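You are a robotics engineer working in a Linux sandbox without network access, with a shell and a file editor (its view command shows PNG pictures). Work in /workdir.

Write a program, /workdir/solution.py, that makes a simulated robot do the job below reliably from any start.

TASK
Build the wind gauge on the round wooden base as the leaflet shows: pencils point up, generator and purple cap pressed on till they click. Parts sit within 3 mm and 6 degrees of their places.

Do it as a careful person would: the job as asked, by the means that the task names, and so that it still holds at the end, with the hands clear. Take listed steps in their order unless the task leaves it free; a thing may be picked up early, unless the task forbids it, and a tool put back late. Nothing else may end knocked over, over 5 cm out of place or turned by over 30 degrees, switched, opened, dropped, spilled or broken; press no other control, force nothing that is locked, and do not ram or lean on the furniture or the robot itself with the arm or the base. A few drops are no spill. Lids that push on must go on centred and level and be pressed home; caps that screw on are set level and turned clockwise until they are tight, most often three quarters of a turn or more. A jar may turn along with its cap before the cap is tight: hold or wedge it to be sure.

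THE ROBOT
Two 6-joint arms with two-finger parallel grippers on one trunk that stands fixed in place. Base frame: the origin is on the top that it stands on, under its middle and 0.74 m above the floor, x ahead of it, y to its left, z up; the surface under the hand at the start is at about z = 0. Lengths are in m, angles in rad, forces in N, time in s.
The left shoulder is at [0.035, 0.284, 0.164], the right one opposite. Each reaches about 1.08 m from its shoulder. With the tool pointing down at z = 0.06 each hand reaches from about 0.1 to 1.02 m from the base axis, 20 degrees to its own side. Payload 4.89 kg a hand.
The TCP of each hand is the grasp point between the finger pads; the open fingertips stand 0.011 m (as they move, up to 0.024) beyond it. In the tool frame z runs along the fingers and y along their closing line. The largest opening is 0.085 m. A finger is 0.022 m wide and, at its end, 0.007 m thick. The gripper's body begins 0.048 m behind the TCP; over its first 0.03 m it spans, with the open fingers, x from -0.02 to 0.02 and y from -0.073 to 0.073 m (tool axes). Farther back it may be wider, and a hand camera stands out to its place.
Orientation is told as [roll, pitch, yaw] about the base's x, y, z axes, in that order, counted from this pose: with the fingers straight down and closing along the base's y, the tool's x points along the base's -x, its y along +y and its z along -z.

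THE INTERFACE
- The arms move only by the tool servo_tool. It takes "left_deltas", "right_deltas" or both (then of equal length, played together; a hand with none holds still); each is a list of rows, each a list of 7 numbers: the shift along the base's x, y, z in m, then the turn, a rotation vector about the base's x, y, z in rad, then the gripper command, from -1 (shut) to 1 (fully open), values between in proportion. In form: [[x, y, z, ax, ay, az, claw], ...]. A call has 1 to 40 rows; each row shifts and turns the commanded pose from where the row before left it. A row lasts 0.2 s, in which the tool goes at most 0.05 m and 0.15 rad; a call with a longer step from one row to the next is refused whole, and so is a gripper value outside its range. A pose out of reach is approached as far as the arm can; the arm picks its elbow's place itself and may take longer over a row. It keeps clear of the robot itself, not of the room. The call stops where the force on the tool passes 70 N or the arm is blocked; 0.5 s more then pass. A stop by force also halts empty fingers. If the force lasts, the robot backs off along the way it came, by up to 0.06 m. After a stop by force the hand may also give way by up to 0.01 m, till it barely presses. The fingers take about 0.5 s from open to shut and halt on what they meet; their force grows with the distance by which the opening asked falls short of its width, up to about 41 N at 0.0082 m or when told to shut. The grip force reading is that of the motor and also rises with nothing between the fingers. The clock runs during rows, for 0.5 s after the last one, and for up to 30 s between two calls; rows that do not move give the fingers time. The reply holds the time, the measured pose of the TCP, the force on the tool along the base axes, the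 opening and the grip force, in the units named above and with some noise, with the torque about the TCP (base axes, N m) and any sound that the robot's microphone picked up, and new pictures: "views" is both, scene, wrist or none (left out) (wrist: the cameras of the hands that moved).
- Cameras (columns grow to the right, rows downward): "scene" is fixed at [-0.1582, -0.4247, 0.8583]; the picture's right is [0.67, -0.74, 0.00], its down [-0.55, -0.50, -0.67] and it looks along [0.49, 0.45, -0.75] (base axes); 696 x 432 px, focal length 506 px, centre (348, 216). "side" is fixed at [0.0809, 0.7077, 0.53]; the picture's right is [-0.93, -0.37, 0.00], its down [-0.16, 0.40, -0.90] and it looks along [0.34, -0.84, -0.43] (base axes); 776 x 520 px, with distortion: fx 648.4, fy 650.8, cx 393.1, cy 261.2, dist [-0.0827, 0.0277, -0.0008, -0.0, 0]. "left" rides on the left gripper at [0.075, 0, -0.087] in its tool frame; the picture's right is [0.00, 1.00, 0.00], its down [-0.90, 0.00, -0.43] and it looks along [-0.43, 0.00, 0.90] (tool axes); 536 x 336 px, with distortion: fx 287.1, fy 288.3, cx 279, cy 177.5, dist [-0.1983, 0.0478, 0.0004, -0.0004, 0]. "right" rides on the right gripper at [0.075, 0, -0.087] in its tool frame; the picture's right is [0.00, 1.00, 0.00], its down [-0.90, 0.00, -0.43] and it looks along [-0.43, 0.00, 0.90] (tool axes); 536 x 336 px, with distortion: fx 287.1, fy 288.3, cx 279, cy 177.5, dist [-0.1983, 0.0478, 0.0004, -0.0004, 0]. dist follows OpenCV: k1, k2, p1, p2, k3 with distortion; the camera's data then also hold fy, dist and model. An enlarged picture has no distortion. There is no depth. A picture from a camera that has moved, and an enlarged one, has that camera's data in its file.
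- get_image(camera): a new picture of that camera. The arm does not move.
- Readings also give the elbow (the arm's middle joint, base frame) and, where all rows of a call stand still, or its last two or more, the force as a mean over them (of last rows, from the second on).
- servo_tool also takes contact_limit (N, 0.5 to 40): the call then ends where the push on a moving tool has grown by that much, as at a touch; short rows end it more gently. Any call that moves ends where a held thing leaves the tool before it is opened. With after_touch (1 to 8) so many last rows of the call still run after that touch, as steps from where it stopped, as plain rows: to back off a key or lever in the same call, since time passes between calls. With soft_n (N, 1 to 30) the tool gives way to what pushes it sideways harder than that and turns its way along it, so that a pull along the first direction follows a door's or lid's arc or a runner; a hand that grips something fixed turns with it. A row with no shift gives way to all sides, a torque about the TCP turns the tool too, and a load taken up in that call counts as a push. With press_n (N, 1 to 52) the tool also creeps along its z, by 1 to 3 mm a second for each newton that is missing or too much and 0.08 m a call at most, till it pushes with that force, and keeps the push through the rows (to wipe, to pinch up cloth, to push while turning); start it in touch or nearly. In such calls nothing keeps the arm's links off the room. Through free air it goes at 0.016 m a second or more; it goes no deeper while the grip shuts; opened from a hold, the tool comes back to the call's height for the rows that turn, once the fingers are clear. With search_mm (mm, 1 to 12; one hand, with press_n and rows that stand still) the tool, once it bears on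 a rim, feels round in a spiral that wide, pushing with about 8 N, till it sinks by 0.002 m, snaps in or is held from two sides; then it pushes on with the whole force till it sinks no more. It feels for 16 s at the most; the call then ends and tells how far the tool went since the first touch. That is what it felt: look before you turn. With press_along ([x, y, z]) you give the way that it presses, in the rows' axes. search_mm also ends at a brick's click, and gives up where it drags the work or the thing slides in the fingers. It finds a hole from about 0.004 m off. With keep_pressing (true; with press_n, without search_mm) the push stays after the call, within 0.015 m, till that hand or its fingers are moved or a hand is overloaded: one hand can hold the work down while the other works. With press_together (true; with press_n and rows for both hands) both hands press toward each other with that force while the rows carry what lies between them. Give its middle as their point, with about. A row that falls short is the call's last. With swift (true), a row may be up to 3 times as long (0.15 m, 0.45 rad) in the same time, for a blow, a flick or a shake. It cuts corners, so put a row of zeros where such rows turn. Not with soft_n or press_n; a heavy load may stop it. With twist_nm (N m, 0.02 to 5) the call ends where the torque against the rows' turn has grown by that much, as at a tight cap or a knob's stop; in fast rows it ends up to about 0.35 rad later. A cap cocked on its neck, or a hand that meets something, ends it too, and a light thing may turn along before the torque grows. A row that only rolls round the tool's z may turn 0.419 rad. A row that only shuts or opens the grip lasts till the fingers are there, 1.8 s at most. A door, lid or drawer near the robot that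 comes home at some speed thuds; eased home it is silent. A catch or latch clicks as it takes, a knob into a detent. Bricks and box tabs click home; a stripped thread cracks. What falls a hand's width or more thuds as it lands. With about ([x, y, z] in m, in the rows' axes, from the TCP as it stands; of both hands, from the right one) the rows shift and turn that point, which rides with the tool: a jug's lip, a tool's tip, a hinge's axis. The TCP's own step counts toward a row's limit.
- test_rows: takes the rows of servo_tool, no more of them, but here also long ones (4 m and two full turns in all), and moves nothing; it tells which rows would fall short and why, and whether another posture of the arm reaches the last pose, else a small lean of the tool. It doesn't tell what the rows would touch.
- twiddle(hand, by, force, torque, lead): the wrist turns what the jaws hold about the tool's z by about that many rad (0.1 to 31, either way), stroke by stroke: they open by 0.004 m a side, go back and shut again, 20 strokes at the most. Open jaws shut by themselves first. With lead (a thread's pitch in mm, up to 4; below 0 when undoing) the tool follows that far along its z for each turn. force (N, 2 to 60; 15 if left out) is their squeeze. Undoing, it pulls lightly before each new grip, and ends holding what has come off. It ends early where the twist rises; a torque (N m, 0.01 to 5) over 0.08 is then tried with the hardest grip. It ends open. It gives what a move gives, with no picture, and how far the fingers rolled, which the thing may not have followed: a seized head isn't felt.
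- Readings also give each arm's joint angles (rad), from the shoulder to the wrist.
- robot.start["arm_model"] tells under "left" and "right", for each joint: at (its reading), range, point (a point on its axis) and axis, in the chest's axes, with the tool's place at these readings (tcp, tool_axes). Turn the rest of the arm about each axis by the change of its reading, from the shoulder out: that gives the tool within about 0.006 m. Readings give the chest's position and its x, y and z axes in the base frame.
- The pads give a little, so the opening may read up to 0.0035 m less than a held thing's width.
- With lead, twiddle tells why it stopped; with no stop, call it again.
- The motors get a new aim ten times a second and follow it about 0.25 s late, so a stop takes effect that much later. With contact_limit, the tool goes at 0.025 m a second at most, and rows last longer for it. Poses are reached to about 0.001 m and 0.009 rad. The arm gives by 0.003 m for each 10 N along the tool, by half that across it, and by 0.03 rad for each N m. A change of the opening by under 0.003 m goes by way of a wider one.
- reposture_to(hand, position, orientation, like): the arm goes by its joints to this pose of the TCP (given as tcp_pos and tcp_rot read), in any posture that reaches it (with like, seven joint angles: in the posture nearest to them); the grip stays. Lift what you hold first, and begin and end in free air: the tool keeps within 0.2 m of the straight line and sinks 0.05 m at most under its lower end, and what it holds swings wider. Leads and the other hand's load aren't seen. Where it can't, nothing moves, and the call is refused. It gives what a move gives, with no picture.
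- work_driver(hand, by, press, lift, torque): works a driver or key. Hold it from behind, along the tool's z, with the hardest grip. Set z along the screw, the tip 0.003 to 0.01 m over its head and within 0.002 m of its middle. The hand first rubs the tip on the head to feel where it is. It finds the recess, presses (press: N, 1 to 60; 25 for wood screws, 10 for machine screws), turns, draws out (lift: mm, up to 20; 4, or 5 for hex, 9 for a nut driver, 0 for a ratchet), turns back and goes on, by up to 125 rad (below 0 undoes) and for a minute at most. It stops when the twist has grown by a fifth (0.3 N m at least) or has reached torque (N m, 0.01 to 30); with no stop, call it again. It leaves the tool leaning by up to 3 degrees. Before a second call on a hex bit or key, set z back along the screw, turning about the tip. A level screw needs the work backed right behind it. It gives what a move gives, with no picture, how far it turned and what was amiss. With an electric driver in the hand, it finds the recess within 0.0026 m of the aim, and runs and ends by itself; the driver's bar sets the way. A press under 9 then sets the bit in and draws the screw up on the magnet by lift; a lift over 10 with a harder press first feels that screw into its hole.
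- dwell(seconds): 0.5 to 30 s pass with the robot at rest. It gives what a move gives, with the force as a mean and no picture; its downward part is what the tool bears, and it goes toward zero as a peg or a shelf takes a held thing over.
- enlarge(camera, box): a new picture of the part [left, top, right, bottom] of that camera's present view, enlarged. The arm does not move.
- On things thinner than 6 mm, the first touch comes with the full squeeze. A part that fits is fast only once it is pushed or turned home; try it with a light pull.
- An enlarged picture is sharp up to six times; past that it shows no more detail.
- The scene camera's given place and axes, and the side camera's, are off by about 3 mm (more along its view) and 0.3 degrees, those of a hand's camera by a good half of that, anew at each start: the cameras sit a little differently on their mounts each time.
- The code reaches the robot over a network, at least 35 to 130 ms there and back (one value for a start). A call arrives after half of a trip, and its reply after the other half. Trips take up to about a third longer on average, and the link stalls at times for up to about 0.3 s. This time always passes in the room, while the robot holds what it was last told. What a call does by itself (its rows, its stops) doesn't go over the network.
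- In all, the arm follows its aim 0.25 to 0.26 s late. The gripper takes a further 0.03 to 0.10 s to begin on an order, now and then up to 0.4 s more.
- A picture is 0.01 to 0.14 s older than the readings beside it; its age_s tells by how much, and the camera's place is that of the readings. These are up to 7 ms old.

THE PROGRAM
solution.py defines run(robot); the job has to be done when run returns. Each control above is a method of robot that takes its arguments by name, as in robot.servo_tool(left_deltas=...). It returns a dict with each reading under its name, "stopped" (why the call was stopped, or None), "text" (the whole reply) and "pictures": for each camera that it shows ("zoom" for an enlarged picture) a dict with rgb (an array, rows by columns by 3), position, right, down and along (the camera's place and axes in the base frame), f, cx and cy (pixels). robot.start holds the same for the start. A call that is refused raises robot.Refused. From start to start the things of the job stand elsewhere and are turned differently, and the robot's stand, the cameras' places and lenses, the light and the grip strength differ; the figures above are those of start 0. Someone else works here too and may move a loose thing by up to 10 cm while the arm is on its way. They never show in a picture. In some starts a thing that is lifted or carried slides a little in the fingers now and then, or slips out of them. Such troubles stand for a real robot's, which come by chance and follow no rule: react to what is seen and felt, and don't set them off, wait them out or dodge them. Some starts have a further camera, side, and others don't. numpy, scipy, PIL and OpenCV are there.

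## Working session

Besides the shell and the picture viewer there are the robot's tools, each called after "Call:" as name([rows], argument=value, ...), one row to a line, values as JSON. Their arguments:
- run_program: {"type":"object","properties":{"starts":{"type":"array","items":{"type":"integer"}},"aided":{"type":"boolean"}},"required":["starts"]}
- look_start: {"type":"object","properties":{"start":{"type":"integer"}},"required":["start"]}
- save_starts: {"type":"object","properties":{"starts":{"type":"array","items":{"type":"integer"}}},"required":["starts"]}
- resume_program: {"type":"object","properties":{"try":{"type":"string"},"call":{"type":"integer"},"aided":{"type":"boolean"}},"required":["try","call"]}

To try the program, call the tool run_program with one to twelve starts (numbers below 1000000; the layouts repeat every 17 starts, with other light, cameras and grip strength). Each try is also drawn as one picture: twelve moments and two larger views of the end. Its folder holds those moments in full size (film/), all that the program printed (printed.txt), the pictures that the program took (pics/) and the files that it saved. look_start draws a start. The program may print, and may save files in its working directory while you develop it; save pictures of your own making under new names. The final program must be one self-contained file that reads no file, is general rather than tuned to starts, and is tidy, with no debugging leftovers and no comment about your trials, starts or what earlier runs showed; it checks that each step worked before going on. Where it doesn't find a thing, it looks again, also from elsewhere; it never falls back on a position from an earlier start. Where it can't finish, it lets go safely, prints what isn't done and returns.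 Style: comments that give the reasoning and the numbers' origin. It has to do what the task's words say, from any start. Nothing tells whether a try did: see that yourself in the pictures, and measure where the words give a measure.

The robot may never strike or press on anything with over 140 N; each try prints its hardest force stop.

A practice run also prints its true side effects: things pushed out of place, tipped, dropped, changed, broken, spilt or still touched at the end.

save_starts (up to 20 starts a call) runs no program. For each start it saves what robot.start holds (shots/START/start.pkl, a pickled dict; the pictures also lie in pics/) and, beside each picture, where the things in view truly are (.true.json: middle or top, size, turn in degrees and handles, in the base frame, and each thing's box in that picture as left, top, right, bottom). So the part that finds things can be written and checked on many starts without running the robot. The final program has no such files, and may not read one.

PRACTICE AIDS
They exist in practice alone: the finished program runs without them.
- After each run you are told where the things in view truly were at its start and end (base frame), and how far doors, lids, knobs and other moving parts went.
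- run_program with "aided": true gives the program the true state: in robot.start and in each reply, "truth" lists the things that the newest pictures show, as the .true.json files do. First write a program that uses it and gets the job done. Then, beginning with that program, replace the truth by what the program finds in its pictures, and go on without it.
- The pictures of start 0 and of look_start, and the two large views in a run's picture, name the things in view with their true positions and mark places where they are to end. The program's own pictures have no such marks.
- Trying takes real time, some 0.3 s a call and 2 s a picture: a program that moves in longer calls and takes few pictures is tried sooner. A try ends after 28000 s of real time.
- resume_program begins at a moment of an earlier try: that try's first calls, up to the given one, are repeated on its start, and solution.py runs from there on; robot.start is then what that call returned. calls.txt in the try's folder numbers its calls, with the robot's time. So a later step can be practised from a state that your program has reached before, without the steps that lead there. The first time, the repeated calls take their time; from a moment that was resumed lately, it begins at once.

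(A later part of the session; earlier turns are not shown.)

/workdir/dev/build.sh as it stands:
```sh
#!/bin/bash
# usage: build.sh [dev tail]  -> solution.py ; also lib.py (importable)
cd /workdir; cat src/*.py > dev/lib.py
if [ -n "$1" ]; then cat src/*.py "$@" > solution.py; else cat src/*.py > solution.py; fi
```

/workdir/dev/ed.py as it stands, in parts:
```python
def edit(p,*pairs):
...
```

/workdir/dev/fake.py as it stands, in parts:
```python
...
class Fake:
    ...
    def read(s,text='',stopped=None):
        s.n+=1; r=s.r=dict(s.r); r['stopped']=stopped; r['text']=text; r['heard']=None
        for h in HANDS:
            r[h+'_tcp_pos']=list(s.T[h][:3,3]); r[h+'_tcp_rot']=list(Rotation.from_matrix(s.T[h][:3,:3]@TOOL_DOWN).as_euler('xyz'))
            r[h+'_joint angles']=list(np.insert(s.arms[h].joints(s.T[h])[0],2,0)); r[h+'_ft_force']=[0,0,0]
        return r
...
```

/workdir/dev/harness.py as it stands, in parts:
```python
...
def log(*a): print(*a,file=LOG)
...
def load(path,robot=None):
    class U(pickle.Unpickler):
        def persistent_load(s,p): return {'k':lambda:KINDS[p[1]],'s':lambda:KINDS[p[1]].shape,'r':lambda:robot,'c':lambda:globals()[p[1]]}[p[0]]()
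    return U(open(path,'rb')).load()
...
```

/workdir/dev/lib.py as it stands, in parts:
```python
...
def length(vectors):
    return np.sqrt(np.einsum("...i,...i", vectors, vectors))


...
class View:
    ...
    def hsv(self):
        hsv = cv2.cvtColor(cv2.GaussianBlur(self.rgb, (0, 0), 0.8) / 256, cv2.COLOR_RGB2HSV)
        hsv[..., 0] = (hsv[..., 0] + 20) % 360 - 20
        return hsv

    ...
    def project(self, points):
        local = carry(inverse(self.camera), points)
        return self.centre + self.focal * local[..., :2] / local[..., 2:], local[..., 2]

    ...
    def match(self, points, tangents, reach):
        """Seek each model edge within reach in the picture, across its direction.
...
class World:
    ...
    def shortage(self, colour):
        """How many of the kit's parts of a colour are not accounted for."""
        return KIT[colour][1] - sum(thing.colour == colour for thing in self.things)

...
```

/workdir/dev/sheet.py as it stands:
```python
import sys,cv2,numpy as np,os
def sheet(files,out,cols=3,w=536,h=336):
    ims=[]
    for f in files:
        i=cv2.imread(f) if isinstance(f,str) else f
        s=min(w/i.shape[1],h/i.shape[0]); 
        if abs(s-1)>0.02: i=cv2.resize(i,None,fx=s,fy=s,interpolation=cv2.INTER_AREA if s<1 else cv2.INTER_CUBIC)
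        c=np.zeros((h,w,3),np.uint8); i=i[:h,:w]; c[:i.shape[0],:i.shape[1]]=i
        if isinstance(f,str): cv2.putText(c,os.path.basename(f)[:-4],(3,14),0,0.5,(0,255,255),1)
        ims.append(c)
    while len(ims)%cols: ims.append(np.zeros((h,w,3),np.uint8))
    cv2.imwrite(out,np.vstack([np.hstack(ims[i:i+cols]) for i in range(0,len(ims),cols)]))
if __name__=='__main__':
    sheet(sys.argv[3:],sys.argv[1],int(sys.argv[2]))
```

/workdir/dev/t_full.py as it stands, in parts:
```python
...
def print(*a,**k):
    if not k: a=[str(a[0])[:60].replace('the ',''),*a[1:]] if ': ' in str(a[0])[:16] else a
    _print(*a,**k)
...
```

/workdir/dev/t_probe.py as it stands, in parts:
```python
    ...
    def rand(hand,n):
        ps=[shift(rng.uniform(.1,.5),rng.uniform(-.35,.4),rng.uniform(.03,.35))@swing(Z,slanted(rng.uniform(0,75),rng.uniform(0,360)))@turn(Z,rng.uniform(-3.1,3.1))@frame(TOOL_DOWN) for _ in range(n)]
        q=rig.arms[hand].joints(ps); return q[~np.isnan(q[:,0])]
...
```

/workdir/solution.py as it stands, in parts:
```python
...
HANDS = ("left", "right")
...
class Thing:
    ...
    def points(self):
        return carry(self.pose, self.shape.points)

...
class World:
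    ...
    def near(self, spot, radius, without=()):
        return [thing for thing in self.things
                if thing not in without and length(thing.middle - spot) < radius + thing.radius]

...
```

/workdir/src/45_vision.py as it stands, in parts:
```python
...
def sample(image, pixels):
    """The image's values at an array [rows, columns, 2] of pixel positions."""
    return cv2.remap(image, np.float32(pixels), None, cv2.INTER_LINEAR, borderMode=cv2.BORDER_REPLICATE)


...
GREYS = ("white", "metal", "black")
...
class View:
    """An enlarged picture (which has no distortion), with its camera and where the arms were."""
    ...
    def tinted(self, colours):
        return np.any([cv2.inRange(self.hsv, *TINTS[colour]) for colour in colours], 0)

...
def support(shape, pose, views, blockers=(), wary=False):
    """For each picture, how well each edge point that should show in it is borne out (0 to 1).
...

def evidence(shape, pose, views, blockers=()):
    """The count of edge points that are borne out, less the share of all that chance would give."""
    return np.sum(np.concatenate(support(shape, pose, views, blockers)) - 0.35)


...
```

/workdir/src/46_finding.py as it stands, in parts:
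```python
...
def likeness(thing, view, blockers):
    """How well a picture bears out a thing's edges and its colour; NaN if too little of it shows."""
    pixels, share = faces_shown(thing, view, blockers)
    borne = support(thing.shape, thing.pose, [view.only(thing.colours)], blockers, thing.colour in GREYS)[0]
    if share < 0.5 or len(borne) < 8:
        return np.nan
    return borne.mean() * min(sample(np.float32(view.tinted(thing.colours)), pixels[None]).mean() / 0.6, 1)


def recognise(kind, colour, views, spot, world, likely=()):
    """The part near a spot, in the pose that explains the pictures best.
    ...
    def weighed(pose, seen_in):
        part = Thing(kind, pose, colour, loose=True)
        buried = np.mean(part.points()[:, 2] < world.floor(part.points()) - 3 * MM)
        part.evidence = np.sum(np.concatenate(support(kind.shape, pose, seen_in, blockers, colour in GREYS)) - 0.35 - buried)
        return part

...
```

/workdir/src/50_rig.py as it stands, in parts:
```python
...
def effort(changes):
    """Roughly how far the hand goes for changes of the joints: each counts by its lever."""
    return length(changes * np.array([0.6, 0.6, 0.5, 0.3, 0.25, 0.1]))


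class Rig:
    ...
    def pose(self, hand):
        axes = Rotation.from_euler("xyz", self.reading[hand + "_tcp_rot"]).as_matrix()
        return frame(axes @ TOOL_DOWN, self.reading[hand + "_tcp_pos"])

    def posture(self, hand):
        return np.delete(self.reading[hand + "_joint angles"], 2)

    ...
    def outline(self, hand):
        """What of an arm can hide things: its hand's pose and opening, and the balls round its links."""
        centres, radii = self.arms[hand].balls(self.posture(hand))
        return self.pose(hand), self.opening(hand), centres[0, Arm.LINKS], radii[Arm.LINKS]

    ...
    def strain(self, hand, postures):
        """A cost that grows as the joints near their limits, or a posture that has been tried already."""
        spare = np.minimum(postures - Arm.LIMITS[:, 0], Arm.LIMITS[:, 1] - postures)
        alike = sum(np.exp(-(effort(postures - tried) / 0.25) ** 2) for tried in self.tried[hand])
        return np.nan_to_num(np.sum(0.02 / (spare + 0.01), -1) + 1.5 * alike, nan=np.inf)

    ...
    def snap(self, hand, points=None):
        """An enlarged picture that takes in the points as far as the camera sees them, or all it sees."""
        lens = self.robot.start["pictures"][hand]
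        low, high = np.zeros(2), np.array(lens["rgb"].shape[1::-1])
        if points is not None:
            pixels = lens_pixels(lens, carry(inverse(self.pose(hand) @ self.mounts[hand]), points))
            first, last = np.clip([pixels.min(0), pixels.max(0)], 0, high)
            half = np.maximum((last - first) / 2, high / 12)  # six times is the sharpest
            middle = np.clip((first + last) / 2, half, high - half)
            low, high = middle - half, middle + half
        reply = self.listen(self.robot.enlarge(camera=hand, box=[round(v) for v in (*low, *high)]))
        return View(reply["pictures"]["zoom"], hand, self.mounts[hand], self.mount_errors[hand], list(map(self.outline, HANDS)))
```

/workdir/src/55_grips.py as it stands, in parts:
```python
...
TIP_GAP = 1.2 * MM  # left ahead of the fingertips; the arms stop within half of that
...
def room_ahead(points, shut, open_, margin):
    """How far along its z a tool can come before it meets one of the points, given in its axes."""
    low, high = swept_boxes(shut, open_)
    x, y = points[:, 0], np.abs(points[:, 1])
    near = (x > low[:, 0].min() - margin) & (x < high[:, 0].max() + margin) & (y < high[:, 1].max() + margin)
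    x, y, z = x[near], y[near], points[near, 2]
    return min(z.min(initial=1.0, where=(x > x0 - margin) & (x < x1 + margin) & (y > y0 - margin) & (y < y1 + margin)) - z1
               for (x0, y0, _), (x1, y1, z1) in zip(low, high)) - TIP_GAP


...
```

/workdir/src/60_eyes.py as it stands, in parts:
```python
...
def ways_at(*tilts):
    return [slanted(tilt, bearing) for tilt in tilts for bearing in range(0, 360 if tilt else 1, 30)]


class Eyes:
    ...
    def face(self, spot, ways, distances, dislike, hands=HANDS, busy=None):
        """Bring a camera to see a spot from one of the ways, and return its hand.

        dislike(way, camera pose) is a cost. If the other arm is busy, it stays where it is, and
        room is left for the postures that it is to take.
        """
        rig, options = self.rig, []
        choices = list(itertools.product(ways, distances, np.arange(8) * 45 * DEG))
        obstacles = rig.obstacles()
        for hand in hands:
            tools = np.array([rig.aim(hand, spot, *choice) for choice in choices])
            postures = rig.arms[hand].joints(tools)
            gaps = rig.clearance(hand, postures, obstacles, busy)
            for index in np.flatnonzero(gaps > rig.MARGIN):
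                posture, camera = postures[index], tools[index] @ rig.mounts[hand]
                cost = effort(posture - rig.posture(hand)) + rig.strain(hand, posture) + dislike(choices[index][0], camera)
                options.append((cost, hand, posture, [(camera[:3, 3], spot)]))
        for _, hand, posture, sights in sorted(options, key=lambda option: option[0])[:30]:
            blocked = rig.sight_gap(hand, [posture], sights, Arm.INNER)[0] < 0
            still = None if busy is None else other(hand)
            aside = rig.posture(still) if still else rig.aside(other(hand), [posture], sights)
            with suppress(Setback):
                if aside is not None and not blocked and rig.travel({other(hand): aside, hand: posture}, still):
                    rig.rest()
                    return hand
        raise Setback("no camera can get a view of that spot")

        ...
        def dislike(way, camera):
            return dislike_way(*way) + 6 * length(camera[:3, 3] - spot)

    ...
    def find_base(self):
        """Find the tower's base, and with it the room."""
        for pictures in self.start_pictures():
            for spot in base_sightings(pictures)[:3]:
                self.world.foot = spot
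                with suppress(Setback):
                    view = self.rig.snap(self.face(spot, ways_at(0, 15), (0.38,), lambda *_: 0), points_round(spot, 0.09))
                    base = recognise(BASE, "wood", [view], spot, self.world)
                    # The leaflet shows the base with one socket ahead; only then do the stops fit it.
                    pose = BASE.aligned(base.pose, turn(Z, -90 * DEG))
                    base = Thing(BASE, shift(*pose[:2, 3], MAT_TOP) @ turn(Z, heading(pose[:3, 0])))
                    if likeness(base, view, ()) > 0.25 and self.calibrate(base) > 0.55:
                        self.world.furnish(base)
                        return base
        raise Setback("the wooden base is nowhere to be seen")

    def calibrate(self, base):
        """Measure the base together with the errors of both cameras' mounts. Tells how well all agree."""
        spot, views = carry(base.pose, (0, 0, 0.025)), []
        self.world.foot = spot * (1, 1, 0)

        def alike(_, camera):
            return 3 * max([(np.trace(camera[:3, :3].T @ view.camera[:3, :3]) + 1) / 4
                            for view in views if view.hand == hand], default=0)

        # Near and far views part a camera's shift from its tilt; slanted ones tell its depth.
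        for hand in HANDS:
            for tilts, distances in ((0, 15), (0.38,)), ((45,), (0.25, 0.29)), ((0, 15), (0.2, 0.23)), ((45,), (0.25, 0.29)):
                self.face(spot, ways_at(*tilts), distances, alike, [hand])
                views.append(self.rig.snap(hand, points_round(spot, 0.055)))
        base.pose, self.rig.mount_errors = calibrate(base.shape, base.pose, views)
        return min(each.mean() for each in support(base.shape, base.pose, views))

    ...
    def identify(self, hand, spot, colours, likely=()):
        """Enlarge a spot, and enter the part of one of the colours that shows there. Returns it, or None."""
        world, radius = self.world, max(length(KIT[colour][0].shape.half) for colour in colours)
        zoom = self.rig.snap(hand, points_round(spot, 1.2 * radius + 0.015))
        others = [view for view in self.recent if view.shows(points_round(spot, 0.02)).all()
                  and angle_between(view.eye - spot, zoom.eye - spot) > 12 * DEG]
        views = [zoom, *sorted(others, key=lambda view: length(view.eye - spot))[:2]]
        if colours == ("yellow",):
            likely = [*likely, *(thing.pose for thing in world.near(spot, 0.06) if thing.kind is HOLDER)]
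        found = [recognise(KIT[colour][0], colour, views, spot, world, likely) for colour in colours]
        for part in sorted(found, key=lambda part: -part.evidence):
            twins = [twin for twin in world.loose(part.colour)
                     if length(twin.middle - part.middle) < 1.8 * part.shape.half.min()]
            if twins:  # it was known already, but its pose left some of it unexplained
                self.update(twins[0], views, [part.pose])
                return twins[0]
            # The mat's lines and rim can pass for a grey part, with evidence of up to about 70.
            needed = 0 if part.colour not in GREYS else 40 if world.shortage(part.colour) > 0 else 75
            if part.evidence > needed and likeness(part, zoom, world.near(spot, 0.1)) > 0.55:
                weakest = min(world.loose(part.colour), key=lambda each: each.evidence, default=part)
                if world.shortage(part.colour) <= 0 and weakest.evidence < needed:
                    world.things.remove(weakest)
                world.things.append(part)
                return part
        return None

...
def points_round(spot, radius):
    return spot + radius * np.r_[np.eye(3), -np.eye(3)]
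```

```bash
cd /workdir && cat > dev/e_yel2.py <<'EOF'
from ld import *
import ld,re
for f in sorted(glob.glob('/workdir/runs/0[23][08]_start*/log.txt')):
    if '/020_' in f: continue
    for l in open(f):
        m=re.match(r'\s+(rec\d+_\d+_yellow) at\[(.*?)\] tilt(\d+) ev(-?\d+) like\[(.*?)\] err([\d.]+)',l)
        if not m or int(m[4])<0: continue
        lk=float(m[5].split()[0]); true=float(m[6])<6
        if true and int(m[3])<20 and np.random.rand()>0.12: continue
        if not true and not lk>0.5: continue
        kind,colour,views,spot,world,likely=load(f[:-7]+m[1]+'.pkl'); world.open_seat=None
        mid=np.array(m[2].split(),float)/1000
        v=views[0]; px=v.project(mid[None])[0][0].astype(int)
        r=max(1,int(0.002*v.focal/length(v.eye-mid)))
        patch=v.hsv[max(px[1]-r,0):px[1]+r+1,max(px[0]-r,0):px[0]+r+1].reshape(-1,3)
        print(f[-19:-8],m[1],'TRUE ' if true else 'false','tilt',m[3],'ev',m[4],lk,'hsv',np.median(patch,0) if len(patch) else None,np.round(mid*1000-world.foot*1000),'short',world.shortage('yellow'),flush=True)
EOF
dev/py dev/e_yel2.py 2>&1 | sort -k3,3 -s | cut -c1-150 | head -90
```

```text
028_start35 rec151_93_yellow TRUE  tilt 2 ev 75 0.89 hsv [35.9   0.79  0.47] [-11. 112.  56.] short 1
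028_start36 rec144_66_yellow TRUE  tilt 0 ev 143 0.86 hsv [39.09  0.82  0.61] [ -9. 115.  55.] short 1
028_start40 rec192_73_yellow TRUE  tilt 0 ev 128 0.8 hsv [38.    0.86  0.63] [-65. 115.  56.] short 1
028_start43 rec123_69_yellow TRUE  tilt 89 ev 132 0.72 hsv [68.19  0.58  0.31] [100.  32.  16.] short 1
028_start43 rec137_72_yellow TRUE  tilt 90 ev 149 0.87 hsv [135.65   0.64   0.29] [99. 31. 16.] short 1
028_start44 rec148_94_yellow TRUE  tilt 0 ev 129 0.8 hsv [36.22  0.85  0.55] [-10. 115.  56.] short 1
028_start45 rec104_54_yellow TRUE  tilt 0 ev 139 0.87 hsv [41.5   0.81  0.46] [ 45. 115.  56.] short 1
028_start46 rec096_56_yellow TRUE  tilt 0 ev 144 0.85 hsv [39.86  0.84  0.58] [ 45. 115.  55.] short 1
028_start46 rec138_64_yellow TRUE  tilt 0 ev 127 0.76 hsv [40.55  0.79  0.42] [-10. 115.  55.] short 1
028_start47 rec565_179_yellow TRUE  tilt 86 ev 41 0.93 hsv [39.4   0.66  0.8 ] [ -90. -230.   11.] short 1
028_start47 rec570_181_yellow TRUE  tilt 92 ev 120 0.61 hsv [40.96  0.77  0.38] [ -93. -231.   19.] short 0
028_start47 rec685_203_yellow TRUE  tilt 90 ev 142 0.68 hsv [39.45  0.79  0.55] [ -91. -286.   16.] short 1
028_start47 rec716_206_yellow TRUE  tilt 91 ev 111 0.95 hsv [39.12  0.55  0.67] [ -89. -284.   13.] short 1
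028_start47 rec722_207_yellow TRUE  tilt 90 ev 143 0.61 hsv [38.95  0.86  0.4 ] [ -90. -286.   16.] short 1
028_start47 rec732_210_yellow TRUE  tilt 45 ev 27 0.64 hsv [32.86  0.16  0.12] [ -31. -326.   48.] short 0
028_start47 rec736_211_yellow TRUE  tilt 90 ev 172 0.9 hsv [41.61  0.8   0.51] [ -94. -270.   15.] short 0
028_start47 rec747_214_yellow TRUE  tilt 91 ev 111 0.94 hsv [39.27  0.8   0.68] [ -94. -269.   14.] short 1
028_start47 rec752_215_yellow TRUE  tilt 90 ev 145 0.57 hsv [38.65  0.81  0.39] [ -94. -270.   16.] short 1
028_start47 rec756_216_yellow TRUE  tilt 90 ev 64 0.7 hsv [37.89  0.77  0.43] [ -94. -270.   16.] short 1
028_start47 rec760_217_yellow TRUE  tilt 90 ev 154 0.85 hsv [38.99  0.75  0.69] [ -94. -270.   16.] short 1
028_start47 rec765_219_yellow TRUE  tilt 90 ev 86 0.85 hsv [38.96  0.76  0.61] [ -94. -270.   16.] short 1
028_start47 rec770_220_yellow TRUE  tilt 90 ev 113 0.49 hsv [40.82  0.83  0.27] [ -94. -270.   16.] short 1
028_start47 rec782_222_yellow TRUE  tilt 95 ev 35 0.55 hsv [39.52  0.77  0.3 ] [ -96. -266.   16.] short 1
028_start47 rec787_223_yellow TRUE  tilt 90 ev 122 0.84 hsv [39.66  0.81  0.61] [ -94. -270.   16.] short 1
028_start47 rec821_226_yellow TRUE  tilt 90 ev 104 0.93 hsv [41.87  0.83  0.64] [ -88. -224.   15.] short 1
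028_start47 rec826_227_yellow TRUE  tilt 90 ev 156 0.62 hsv [37.7   0.85  0.37] [ -89. -224.   16.] short 1
028_start47 rec848_233_yellow TRUE  tilt 89 ev 157 0.66 hsv [38.78  0.76  0.38] [ -95. -224.   14.] short 1
028_start47 rec1093_322_yellow TRUE  tilt 0 ev 126 0.74 hsv [38.44  0.82  0.56] [ 37. -10.  67.] short 1
028_start47 rec1161_346_yellow TRUE  tilt 86 ev 74 0.97 hsv [40.85  0.74  0.79] [-90. 149.  16.] short 1
028_start47 rec1242_395_yellow TRUE  tilt 96 ev 87 0.86 hsv [40.1   0.8   0.62] [-90. 149.  15.] short 1
028_start47 rec1249_397_yellow TRUE  tilt 90 ev 146 0.8 hsv [38.57  0.81  0.39] [-89. 149.  14.] short 1
028_start47 rec1286_424_yellow TRUE  tilt 96 ev 50 0.81 hsv [39.38  0.82  0.69] [-92. 149.  13.] short 1
028_start47 rec1293_429_yellow TRUE  tilt 89 ev 86 0.82 hsv [40.42  0.84  0.72] [-89. 147.  17.] short 1
028_start47 rec1381_504_yellow TRUE  tilt 90 ev 176 0.87 hsv [41.89  0.82  0.66] [-89. 149.  15.] short 1
028_start47 rec1483_557_yellow TRUE  tilt 94 ev 91 0.88 hsv [41.44  0.76  0.87] [-89. 149.  15.] short 1
028_start47 rec1488_558_yellow TRUE  tilt 90 ev 145 0.77 hsv [38.94  0.84  0.42] [-89. 149.  14.] short 1
028_start47 rec1536_577_yellow TRUE  tilt 89 ev 106 0.9 hsv [41.89  0.85  0.81] [-89. 147.  15.] short 1
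028_start47 rec1558_586_yellow TRUE  tilt 89 ev 73 0.83 hsv [40.56  0.54  0.78] [-90. 150.  15.] short 1
028_start47 rec1591_608_yellow TRUE  tilt 90 ev 165 0.91 hsv [42.13  0.81  0.82] [-89. 148.  15.] short 1
028_start47 rec1761_675_yellow TRUE  tilt 90 ev 123 0.72 hsv [39.33  0.78  0.44] [   3. -318.   16.] short 1
028_start47 rec1772_677_yellow TRUE  tilt 88 ev 69 0.94 hsv [40.49  0.83  0.41] [  -0. -320.   12.] short 1
028_start47 rec1777_679_yellow TRUE  tilt 90 ev 155 0.84 hsv [38.22  0.6   0.73] [   2. -318.   15.] short 1
028_start47 rec1789_684_yellow TRUE  tilt 88 ev 69 0.94 hsv [40.07  0.83  0.41] [   0. -319.   12.] short 1
028_start47 rec1794_688_yellow TRUE  tilt 90 ev 154 0.84 hsv [38.01  0.59  0.7 ] [   2. -318.   15.] short 1
028_start47 rec1811_695_yellow TRUE  tilt 89 ev 177 0.97 hsv [38.43  0.62  0.74] [ -11. -317.   16.] short 1
028_start47 rec1823_698_yellow TRUE  tilt 89 ev 73 0.98 hsv [40.04  0.79  0.54] [  -7. -319.   12.] short 1
028_start47 rec1829_699_yellow TRUE  tilt 90 ev 169 0.88 hsv [41.48  0.86  0.71] [  -5. -319.   15.] short 1
028_start47 rec1994_791_yellow TRUE  tilt 89 ev 28 nan hsv [40.7   0.87  0.77] [ 37. -27.  14.] short 1
030_start52 rec101_72_yellow TRUE  tilt 3 ev 70 0.87 hsv [39.08  0.84  0.46] [ 44. 113.  55.] short 1
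030_start54 rec141_67_yellow TRUE  tilt 0 ev 140 0.87 hsv [36.2   0.88  0.54] [-10. 115.  56.] short 1
030_start54 rec184_75_yellow TRUE  tilt 0 ev 146 0.86 hsv [37.11  0.88  0.48] [-65. 115.  56.] short 1
030_start55 rec076_38_yellow TRUE  tilt 1 ev 22 0.72 hsv [39.64  0.81  0.57] [ -9. 114.  56.] short 1
030_start55 rec107_64_yellow TRUE  tilt 2 ev 57 0.74 hsv [43.42  0.74  0.39] [ 47. 120.  56.] short 1
030_start55 rec148_72_yellow TRUE  tilt 3 ev 70 0.85 hsv [43.86  0.75  0.37] [ -8. 120.  56.] short 1
030_start57 rec166_63_yellow TRUE  tilt 0 ev 140 0.9 hsv [37.06  0.85  0.62] [-10. 115.  56.] short 1
030_start58 rec200_69_yellow TRUE  tilt 94 ev 71 0.87 hsv [37.58  0.89  0.85] [-64.  86.  19.] short 1
030_start58 rec213_83_yellow TRUE  tilt 90 ev 157 0.8 hsv [38.98  0.86  0.63] [-65.  87.  15.] short 1
030_start58 rec227_85_yellow TRUE  tilt 93 ev 75 0.91 hsv [34.3   0.82  0.49] [-65.  90.  12.] short 1
030_start58 rec231_86_yellow TRUE  tilt 90 ev 193 0.91 hsv [35.22  0.78  0.71] [-65.  88.  16.] short 1
030_start58 rec251_90_yellow TRUE  tilt 91 ev 148 0.68 hsv [34.24  0.87  0.63] [-66.  89.  16.] short 1
030_start60 rec197_88_yellow TRUE  tilt 0 ev 130 0.82 hsv [38.72  0.79  0.51] [-65. 115.  56.] short 1
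030_start64 rec139_71_yellow TRUE  tilt 2 ev 79 0.91 hsv [41.79  0.8   0.64] [-10. 116.  56.] short 1
030_start65 rec046_9_yellow TRUE  tilt 1 ev 30 0.76 hsv [39.83  0.84  0.58] [ 46. 115.  56.] short 1
030_start65 rec198_80_yellow TRUE  tilt 0 ev 126 0.86 hsv [39.74  0.87  0.74] [-65. 115.  55.] short 1
028_start35 rec108_85_yellow false tilt 2 ev 73 0.91 hsv [36.42  0.8   0.6 ] [ 46. 125.  54.] short 1
028_start35 rec195_101_yellow false tilt 0 ev 75 0.91 hsv [37.06  0.82  0.61] [-73. 115.  55.] short 1
028_start35 rec543_170_yellow false tilt 77 ev 89 0.82 hsv [32.03  0.25  0.38] [148. -85.  25.] short 0
028_start35 rec544_171_yellow false tilt 67 ev 76 0.76 hsv [31.67  0.23  0.43] [ 152. -169.   35.] short -1
028_start35 rec545_172_yellow false tilt 89 ev 93 0.85 hsv [32.35  0.24  0.4 ] [147.   3.  24.] short -2
028_start35 rec550_174_yellow false tilt 92 ev 94 0.53 hsv [32.33  0.22  0.48] [155. -91.  50.] short -2
028_start35 rec619_185_yellow false tilt 49 ev 48 0.59 hsv [32.48  0.2   0.84] [175.   2.  53.] short -1
028_start35 rec805_257_yellow false tilt 69 ev 57 0.72 hsv [32.09  0.22  0.53] [153. 160.  28.] short -1
028_start35 rec806_258_yellow false tilt 48 ev 54 0.66 hsv [31.84  0.35  0.43] [162.  80.  52.] short -2
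028_start35 rec812_260_yellow false tilt 86 ev 54 0.57 hsv [34.83  0.19  0.73] [193. 139.   6.] short -2
028_start35 rec817_262_yellow false tilt 81 ev 34 0.57 hsv [31.91  0.21  0.92] [175.  18.  30.] short -2
028_start35 rec843_268_yellow false tilt 82 ev 62 0.62 hsv [33.25  0.19  0.7 ] [175.  18.  31.] short -1
028_start35 rec853_271_yellow false tilt 81 ev 62 0.58 hsv [32.4   0.19  0.84] [174.  18.  32.] short -1
028_start36 rec096_57_yellow false tilt 8 ev 77 0.92 hsv [42.08  0.84  0.5 ] [ 52. 119.  55.] short 1
028_start36 rec199_76_yellow false tilt 1 ev 70 0.82 hsv [39.84  0.83  0.61] [-58. 111.  56.] short 1
028_start36 rec214_79_yellow false tilt 2 ev 68 0.84 hsv [39.78  0.82  0.57] [-59. 112.  56.] short 1
028_start38 rec187_77_yellow false tilt 20 ev 72 0.84 hsv [39.52  0.79  0.53] [-57. 119.  60.] short 1
028_start39 rec183_63_yellow false tilt 2 ev 75 0.89 hsv [37.97  0.85  0.6 ] [-59. 112.  57.] short 1
028_start40 rec095_54_yellow false tilt 3 ev 79 0.94 hsv [37.19  0.8   0.53] [ 45. 124.  55.] short 1
028_start40 rec135_62_yellow false tilt 29 ev 67 0.82 hsv [38.14  0.82  0.47] [-19. 110.  62.] short 1
028_start40 rec187_72_yellow false tilt 3 ev 71 0.88 hsv [39.46  0.84  0.58] [-68. 110.  55.] short 1
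028_start43 rec111_52_yellow false tilt 76 ev 79 0.9 hsv [40.3   0.81  0.66] [102.  28.  27.] short 1
028_start43 rec118_65_yellow false tilt 81 ev 89 0.92 hsv [38.9   0.64  0.73] [107.  35.  24.] short 1
028_start43 rec133_71_yellow false tilt 60 ev 54 0.68 hsv [41.15  0.85  0.54] [97. 30. 35.] short 1
028_start43 rec226_88_yellow false tilt 1 ev 74 0.91 hsv [40.46  0.82  0.55] [-73. 115.  55.] short 1
028_start44 rec102_85_yellow false tilt 2 ev 75 0.91 hsv [39.18  0.87  0.55] [ 52. 119.  55.] short 1
```

```bash
cd /workdir && awk 'length>120 {print FILENAME":"FNR": "length}' src/*.py; awk 'length>110' src/*.py | wc -l; awk 'length>100' src/*.py | wc -l; cat dev/ed.py; cat dev/fk
```

```text
src/46_finding.py:146: 125
src/50_rig.py:360: 128
src/55_grips.py:23: 123
src/60_eyes.py:31: 123
src/60_eyes.py:98: 122
src/60_eyes.py:119: 125
45
171
def edit(p,*pairs):
    p='/workdir/'+p; s=open(p).read()
    for a,b in pairs:
        if isinstance(a,tuple):
            i=s.index(a[0]); j=s.index(a[1],i) if a[1] else len(s); s=s[:i]+b+s[j:]
        else:
            assert s.count(a)==1,(p,a,s.count(a)); s=s.replace(a,b)
    open(p,'w').write(s)
#!/bin/bash
# run the offline simulator on starts, two at a time
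cd /workdir; printf '%s\n' "$@" | xargs -P2 -I{} sh -c 'timeout ${T:-250} dev/py dev/e_fake.py {} > /tmp/fk_{}.txt 2>&1'
for n in "$@"; do cut -c1-160 /tmp/fk_$n.txt | tail -12; done
```

```bash
cd /workdir && cp -r src /tmp/src_bak7 && cat > /tmp/e1.py <<'EOF'
from ed import edit
edit('src/46_finding.py',
('''        part.evidence = np.sum(np.concatenate(support(kind.shape, pose, seen_in, blockers, colour in GREYS)) - 0.35 - buried)
''','''        borne = np.concatenate(support(kind.shape, pose, seen_in, blockers, colour in GREYS))
        part.evidence = np.sum(borne - CHANCE - buried)
'''),
('''    return borne.mean() * min(sample(np.float32(view.tinted(thing.colours)), pixels[None]).mean() / 0.6, 1)
''','''    # An upright pencil may show only its wooden point. A lying one has to show yellow, unlike the mat's rim.
    colours = thing.colours if thing.pose[2, 2] > 0.9 else [thing.colour]
    return borne.mean() * min(sample(np.float32(view.tinted(colours)), pixels[None]).mean() / 0.6, 1)
'''))
edit('src/45_vision.py',
('''def evidence(shape, pose, views, blockers=()):
    """The count of edge points that are borne out, less the share of all that chance would give."""
    return np.sum(np.concatenate(support(shape, pose, views, blockers)) - 0.35)
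''','''CHANCE = 0.35  # how well the edges of a wrong pose may be borne out


def evidence(shape, pose, views, blockers=()):
    """The count of edge points that are borne out, less what chance would give."""
    return np.sum(np.concatenate(support(shape, pose, views, blockers)) - CHANCE)
'''))
edit('src/50_rig.py',
('''        return View(reply["pictures"]["zoom"], hand, self.mounts[hand], self.mount_errors[hand], list(map(self.outline, HANDS)))
''','''        arms = [self.outline(each) for each in HANDS]
        return View(reply["pictures"]["zoom"], hand, self.mounts[hand], self.mount_errors[hand], arms)
'''))
edit('src/55_grips.py',
('''    x, y, z = x[near], y[near], points[near, 2]
    return min(z.min(initial=1.0, where=(x > x0 - margin) & (x < x1 + margin) & (y > y0 - margin) & (y < y1 + margin)) - z1
               for (x0, y0, _), (x1, y1, z1) in zip(low, high)) - TIP_GAP
''','''    x, y, z = x[near], y[near], points[near, 2]
    return min(z.min(initial=1.0, where=(x > x0) & (x < x1) & (y > y0) & (y < y1)) - z1
               for (x0, y0, _), (x1, y1, z1) in zip(low - margin, high + (margin, margin, 0))) - TIP_GAP
'''))
edit('src/60_eyes.py',
('''                cost = effort(posture - rig.posture(hand)) + rig.strain(hand, posture) + dislike(choices[index][0], camera)
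                options.append((cost, hand, posture, [(camera[:3, 3], spot)]))
''','''                cost = effort(posture - rig.posture(hand)) + rig.strain(hand, posture)
                options.append((cost + dislike(choices[index][0], camera), hand, posture, [(camera[:3, 3], spot)]))
'''),
('''                    view = self.rig.snap(self.face(spot, ways_at(0, 15), (0.38,), lambda *_: 0), points_round(spot, 0.09))
''','''                    hand = self.face(spot, ways_at(0, 15), (0.38,), lambda *_: 0)
                    view = self.rig.snap(hand, points_round(spot, 0.09))
'''),
('''        for hand in HANDS:
            for tilts, distances in ((0, 15), (0.38,)), ((45,), (0.25, 0.29)), ((0, 15), (0.2, 0.23)), ((45,), (0.25, 0.29)):
                self.face(spot, ways_at(*tilts), distances, alike, [hand])
''','''        steep, slanting = ways_at(0, 15), (ways_at(45), (0.25, 0.29))
        for hand in HANDS:
            for ways, distances in (steep, (0.38,)), slanting, (steep, (0.2, 0.23)), slanting:
                self.face(spot, ways, distances, alike, [hand])
'''),
('''            # The mat's lines and rim can pass for a grey part, with evidence of up to about 70.
''','''            # The mat's lines and rim can pass for half of a grey part's outline, which is some 70 points.
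'''))
EOF
dev/py /tmp/e1.py && dev/build.sh && awk 'length>120' solution.py | wc -l && cat > dev/e_yel3.py <<'EOF'
from ld import *
import ld,re
part=int(sys.argv[1])
for f in sorted(glob.glob('/workdir/runs/028_start35/log.txt')+glob.glob('/workdir/runs/028_start4[37]/log.txt')+glob.glob('/workdir/runs/030_start58/log.txt')):
    n=0
    for l in open(f):
        m=re.match(r'\s+(rec\d+_\d+_yellow) at\[(.*?)\] tilt(\d+) ev(-?\d+) like\[(.*?)\] err([\d.]+)',l)
        if not m or int(m[4])<0 or int(m[3])<25: continue
        lk=float(m[5].split()[0]); true=float(m[6])<6
        if not lk>0.5: continue
        n+=1
        if n%2!=part: continue
        kind,colour,views,spot,world,likely=load(f[:-7]+m[1]+'.pkl'); world.open_seat=None
        th=recognise(kind,colour,views,spot,world,likely); bl=world.near(spot,0.1)
        print(f[-19:-8],m[1],'TRUE ' if true else 'false','tilt',m[3],'old',m[4],lk,'new',round(th.evidence),round(float(likeness(th,views[0],bl)),2),flush=True)
EOF
(dev/py dev/e_yel3.py 0 > /tmp/y0.txt 2>&1 &  dev/py dev/e_yel3.py 1 > /tmp/y1.txt 2>&1; wait); cat /tmp/y0.txt /tmp/y1.txt | sort -k3,3 -s | awk '{print $1,$3,$5,$8,$11}' | column -c 200
```

```text
0bash: column: command not found
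```

```bash
cd /workdir && cat /tmp/y0.txt /tmp/y1.txt | sort -k3,3 -s | awk '{print $1,$3,$5,$8,$11}' | paste - - - ; diff -rq src /tmp/src_bak7; awk 'length>120' solution.py | wc -l
```

```text
028_start47 TRUE 86 0.93 0.93	028_start47 TRUE 92 0.61 0.61	028_start47 TRUE 90 0.68 0.68
028_start47 TRUE 90 0.61 0.61	028_start47 TRUE 45 0.64 0.63	028_start47 TRUE 91 0.94 0.94
028_start47 TRUE 90 0.7 0.7	028_start47 TRUE 90 0.85 0.85	028_start47 TRUE 90 0.84 0.84
028_start47 TRUE 90 0.62 0.62	028_start47 TRUE 89 0.66 0.66	028_start47 TRUE 96 0.86 0.86
028_start47 TRUE 96 0.81 0.81	028_start47 TRUE 94 0.88 0.88	028_start47 TRUE 89 0.9 0.9
028_start47 TRUE 90 0.72 0.72	028_start47 TRUE 90 0.84 0.84	028_start47 TRUE 90 0.84 0.84
028_start47 TRUE 89 0.97 0.97	028_start47 TRUE 90 0.88 0.88	030_start58 TRUE 93 0.91 0.91
028_start43 TRUE 89 0.72 0.72	028_start43 TRUE 90 0.87 0.87	028_start47 TRUE 91 0.95 0.95
028_start47 TRUE 90 0.9 0.9	028_start47 TRUE 90 0.57 0.57	028_start47 TRUE 90 0.85 0.85
028_start47 TRUE 95 0.55 0.55	028_start47 TRUE 90 0.93 0.93	028_start47 TRUE 86 0.97 0.97
028_start47 TRUE 90 0.8 0.8	028_start47 TRUE 89 0.82 0.82	028_start47 TRUE 90 0.87 0.87
028_start47 TRUE 90 0.77 0.77	028_start47 TRUE 89 0.83 0.83	028_start47 TRUE 90 0.91 0.91
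028_start47 TRUE 88 0.94 0.94	028_start47 TRUE 88 0.94 0.94	028_start47 TRUE 89 0.98 0.98
030_start58 TRUE 94 0.87 0.87	030_start58 TRUE 90 0.8 0.8	030_start58 TRUE 90 0.91 0.91
030_start58 TRUE 91 0.68 0.68	028_start35 false 67 0.76 0.29	028_start35 false 92 0.53 0.0
028_start35 false 69 0.72 0.38	028_start35 false 86 0.57 0.0	028_start35 false 82 0.62 0.0
028_start43 false 81 0.92 0.92	028_start43 false 60 0.68 0.68	028_start47 false 119 0.65 0.65
028_start47 false 114 0.68 0.68	028_start47 false 93 0.87 0.61	028_start47 false 92 0.88 0.81
028_start47 false 92 0.84 0.8	028_start47 false 46 0.53 0.0	028_start47 false 79 0.95 0.95
028_start47 false 62 0.87 0.87	028_start47 false 72 0.74 0.74	028_start47 false 71 0.86 0.86
028_start47 false 88 0.63 0.63	028_start47 false 76 0.72 0.72	028_start47 false 109 0.54 0.54
028_start47 false 38 0.61 0.61	028_start47 false 70 0.85 0.85	028_start47 false 28 0.82 0.82
030_start58 false 92 0.97 0.97	030_start58 false 75 0.95 0.95	028_start35 false 77 0.82 0.42
028_start35 false 89 0.85 0.48	028_start35 false 49 0.59 0.0	028_start35 false 48 0.66 0.37
028_start35 false 81 0.57 0.0	028_start35 false 81 0.58 0.0	028_start43 false 76 0.9 0.9
028_start47 false 73 0.54 0.54	028_start47 false 144 0.67 0.67	028_start47 false 81 0.89 0.89
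028_start47 false 79 0.97 0.97	028_start47 false 79 0.77 0.77	028_start47 false 81 0.83 0.83
028_start47 false 94 0.86 0.86	028_start47 false 140 0.71 0.71	028_start47 false 139 0.69 0.69
028_start47 false 134 0.56 0.56	028_start47 false 92 0.59 0.45	028_start47 false 146 0.72 0.72
028_start47 false 76 0.92 0.92	028_start47 false 44 0.59 0.0	028_start47 false 83 0.79 0.79
028_start47 false 99 0.81 0.81	028_start47 false 36 0.82 0.82	028_start47 false 97 0.84 0.84
028_start47 false 37 0.56 0.56	028_start47 false 87 0.58 0.58	028_start47 false 75 0.75 0.74
Files src/45_vision.py and /tmp/src_bak7/45_vision.py differ
Files src/46_finding.py and /tmp/src_bak7/46_finding.py differ
Files src/50_rig.py and /tmp/src_bak7/50_rig.py differ
Files src/55_grips.py and /tmp/src_bak7/55_grips.py differ
Files src/60_eyes.py and /tmp/src_bak7/60_eyes.py differ
0
```

```bash
cd /workdir && T=300 dev/fk 22 25 2>&1 | tail -24; dev/build.sh dev/harness.py dev/t_full.py; python -c "import ast;ast.parse(open('solution.py').read())"; cp -r src /tmp/src_bak8
```

```text
== 22
  push [  19.43 -246.68   22.19] mouth0.5 ('left', array([  70.09, -233.1 ,   58.42]), array([-84.46, -22.63,   0.  ]))
scoop 4: the scoop had to be moved to get a grip on it
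  calls 444 sim 1005 cpu 65
no leaflet
== 25
  calls 437 sim 990 cpu 58
```

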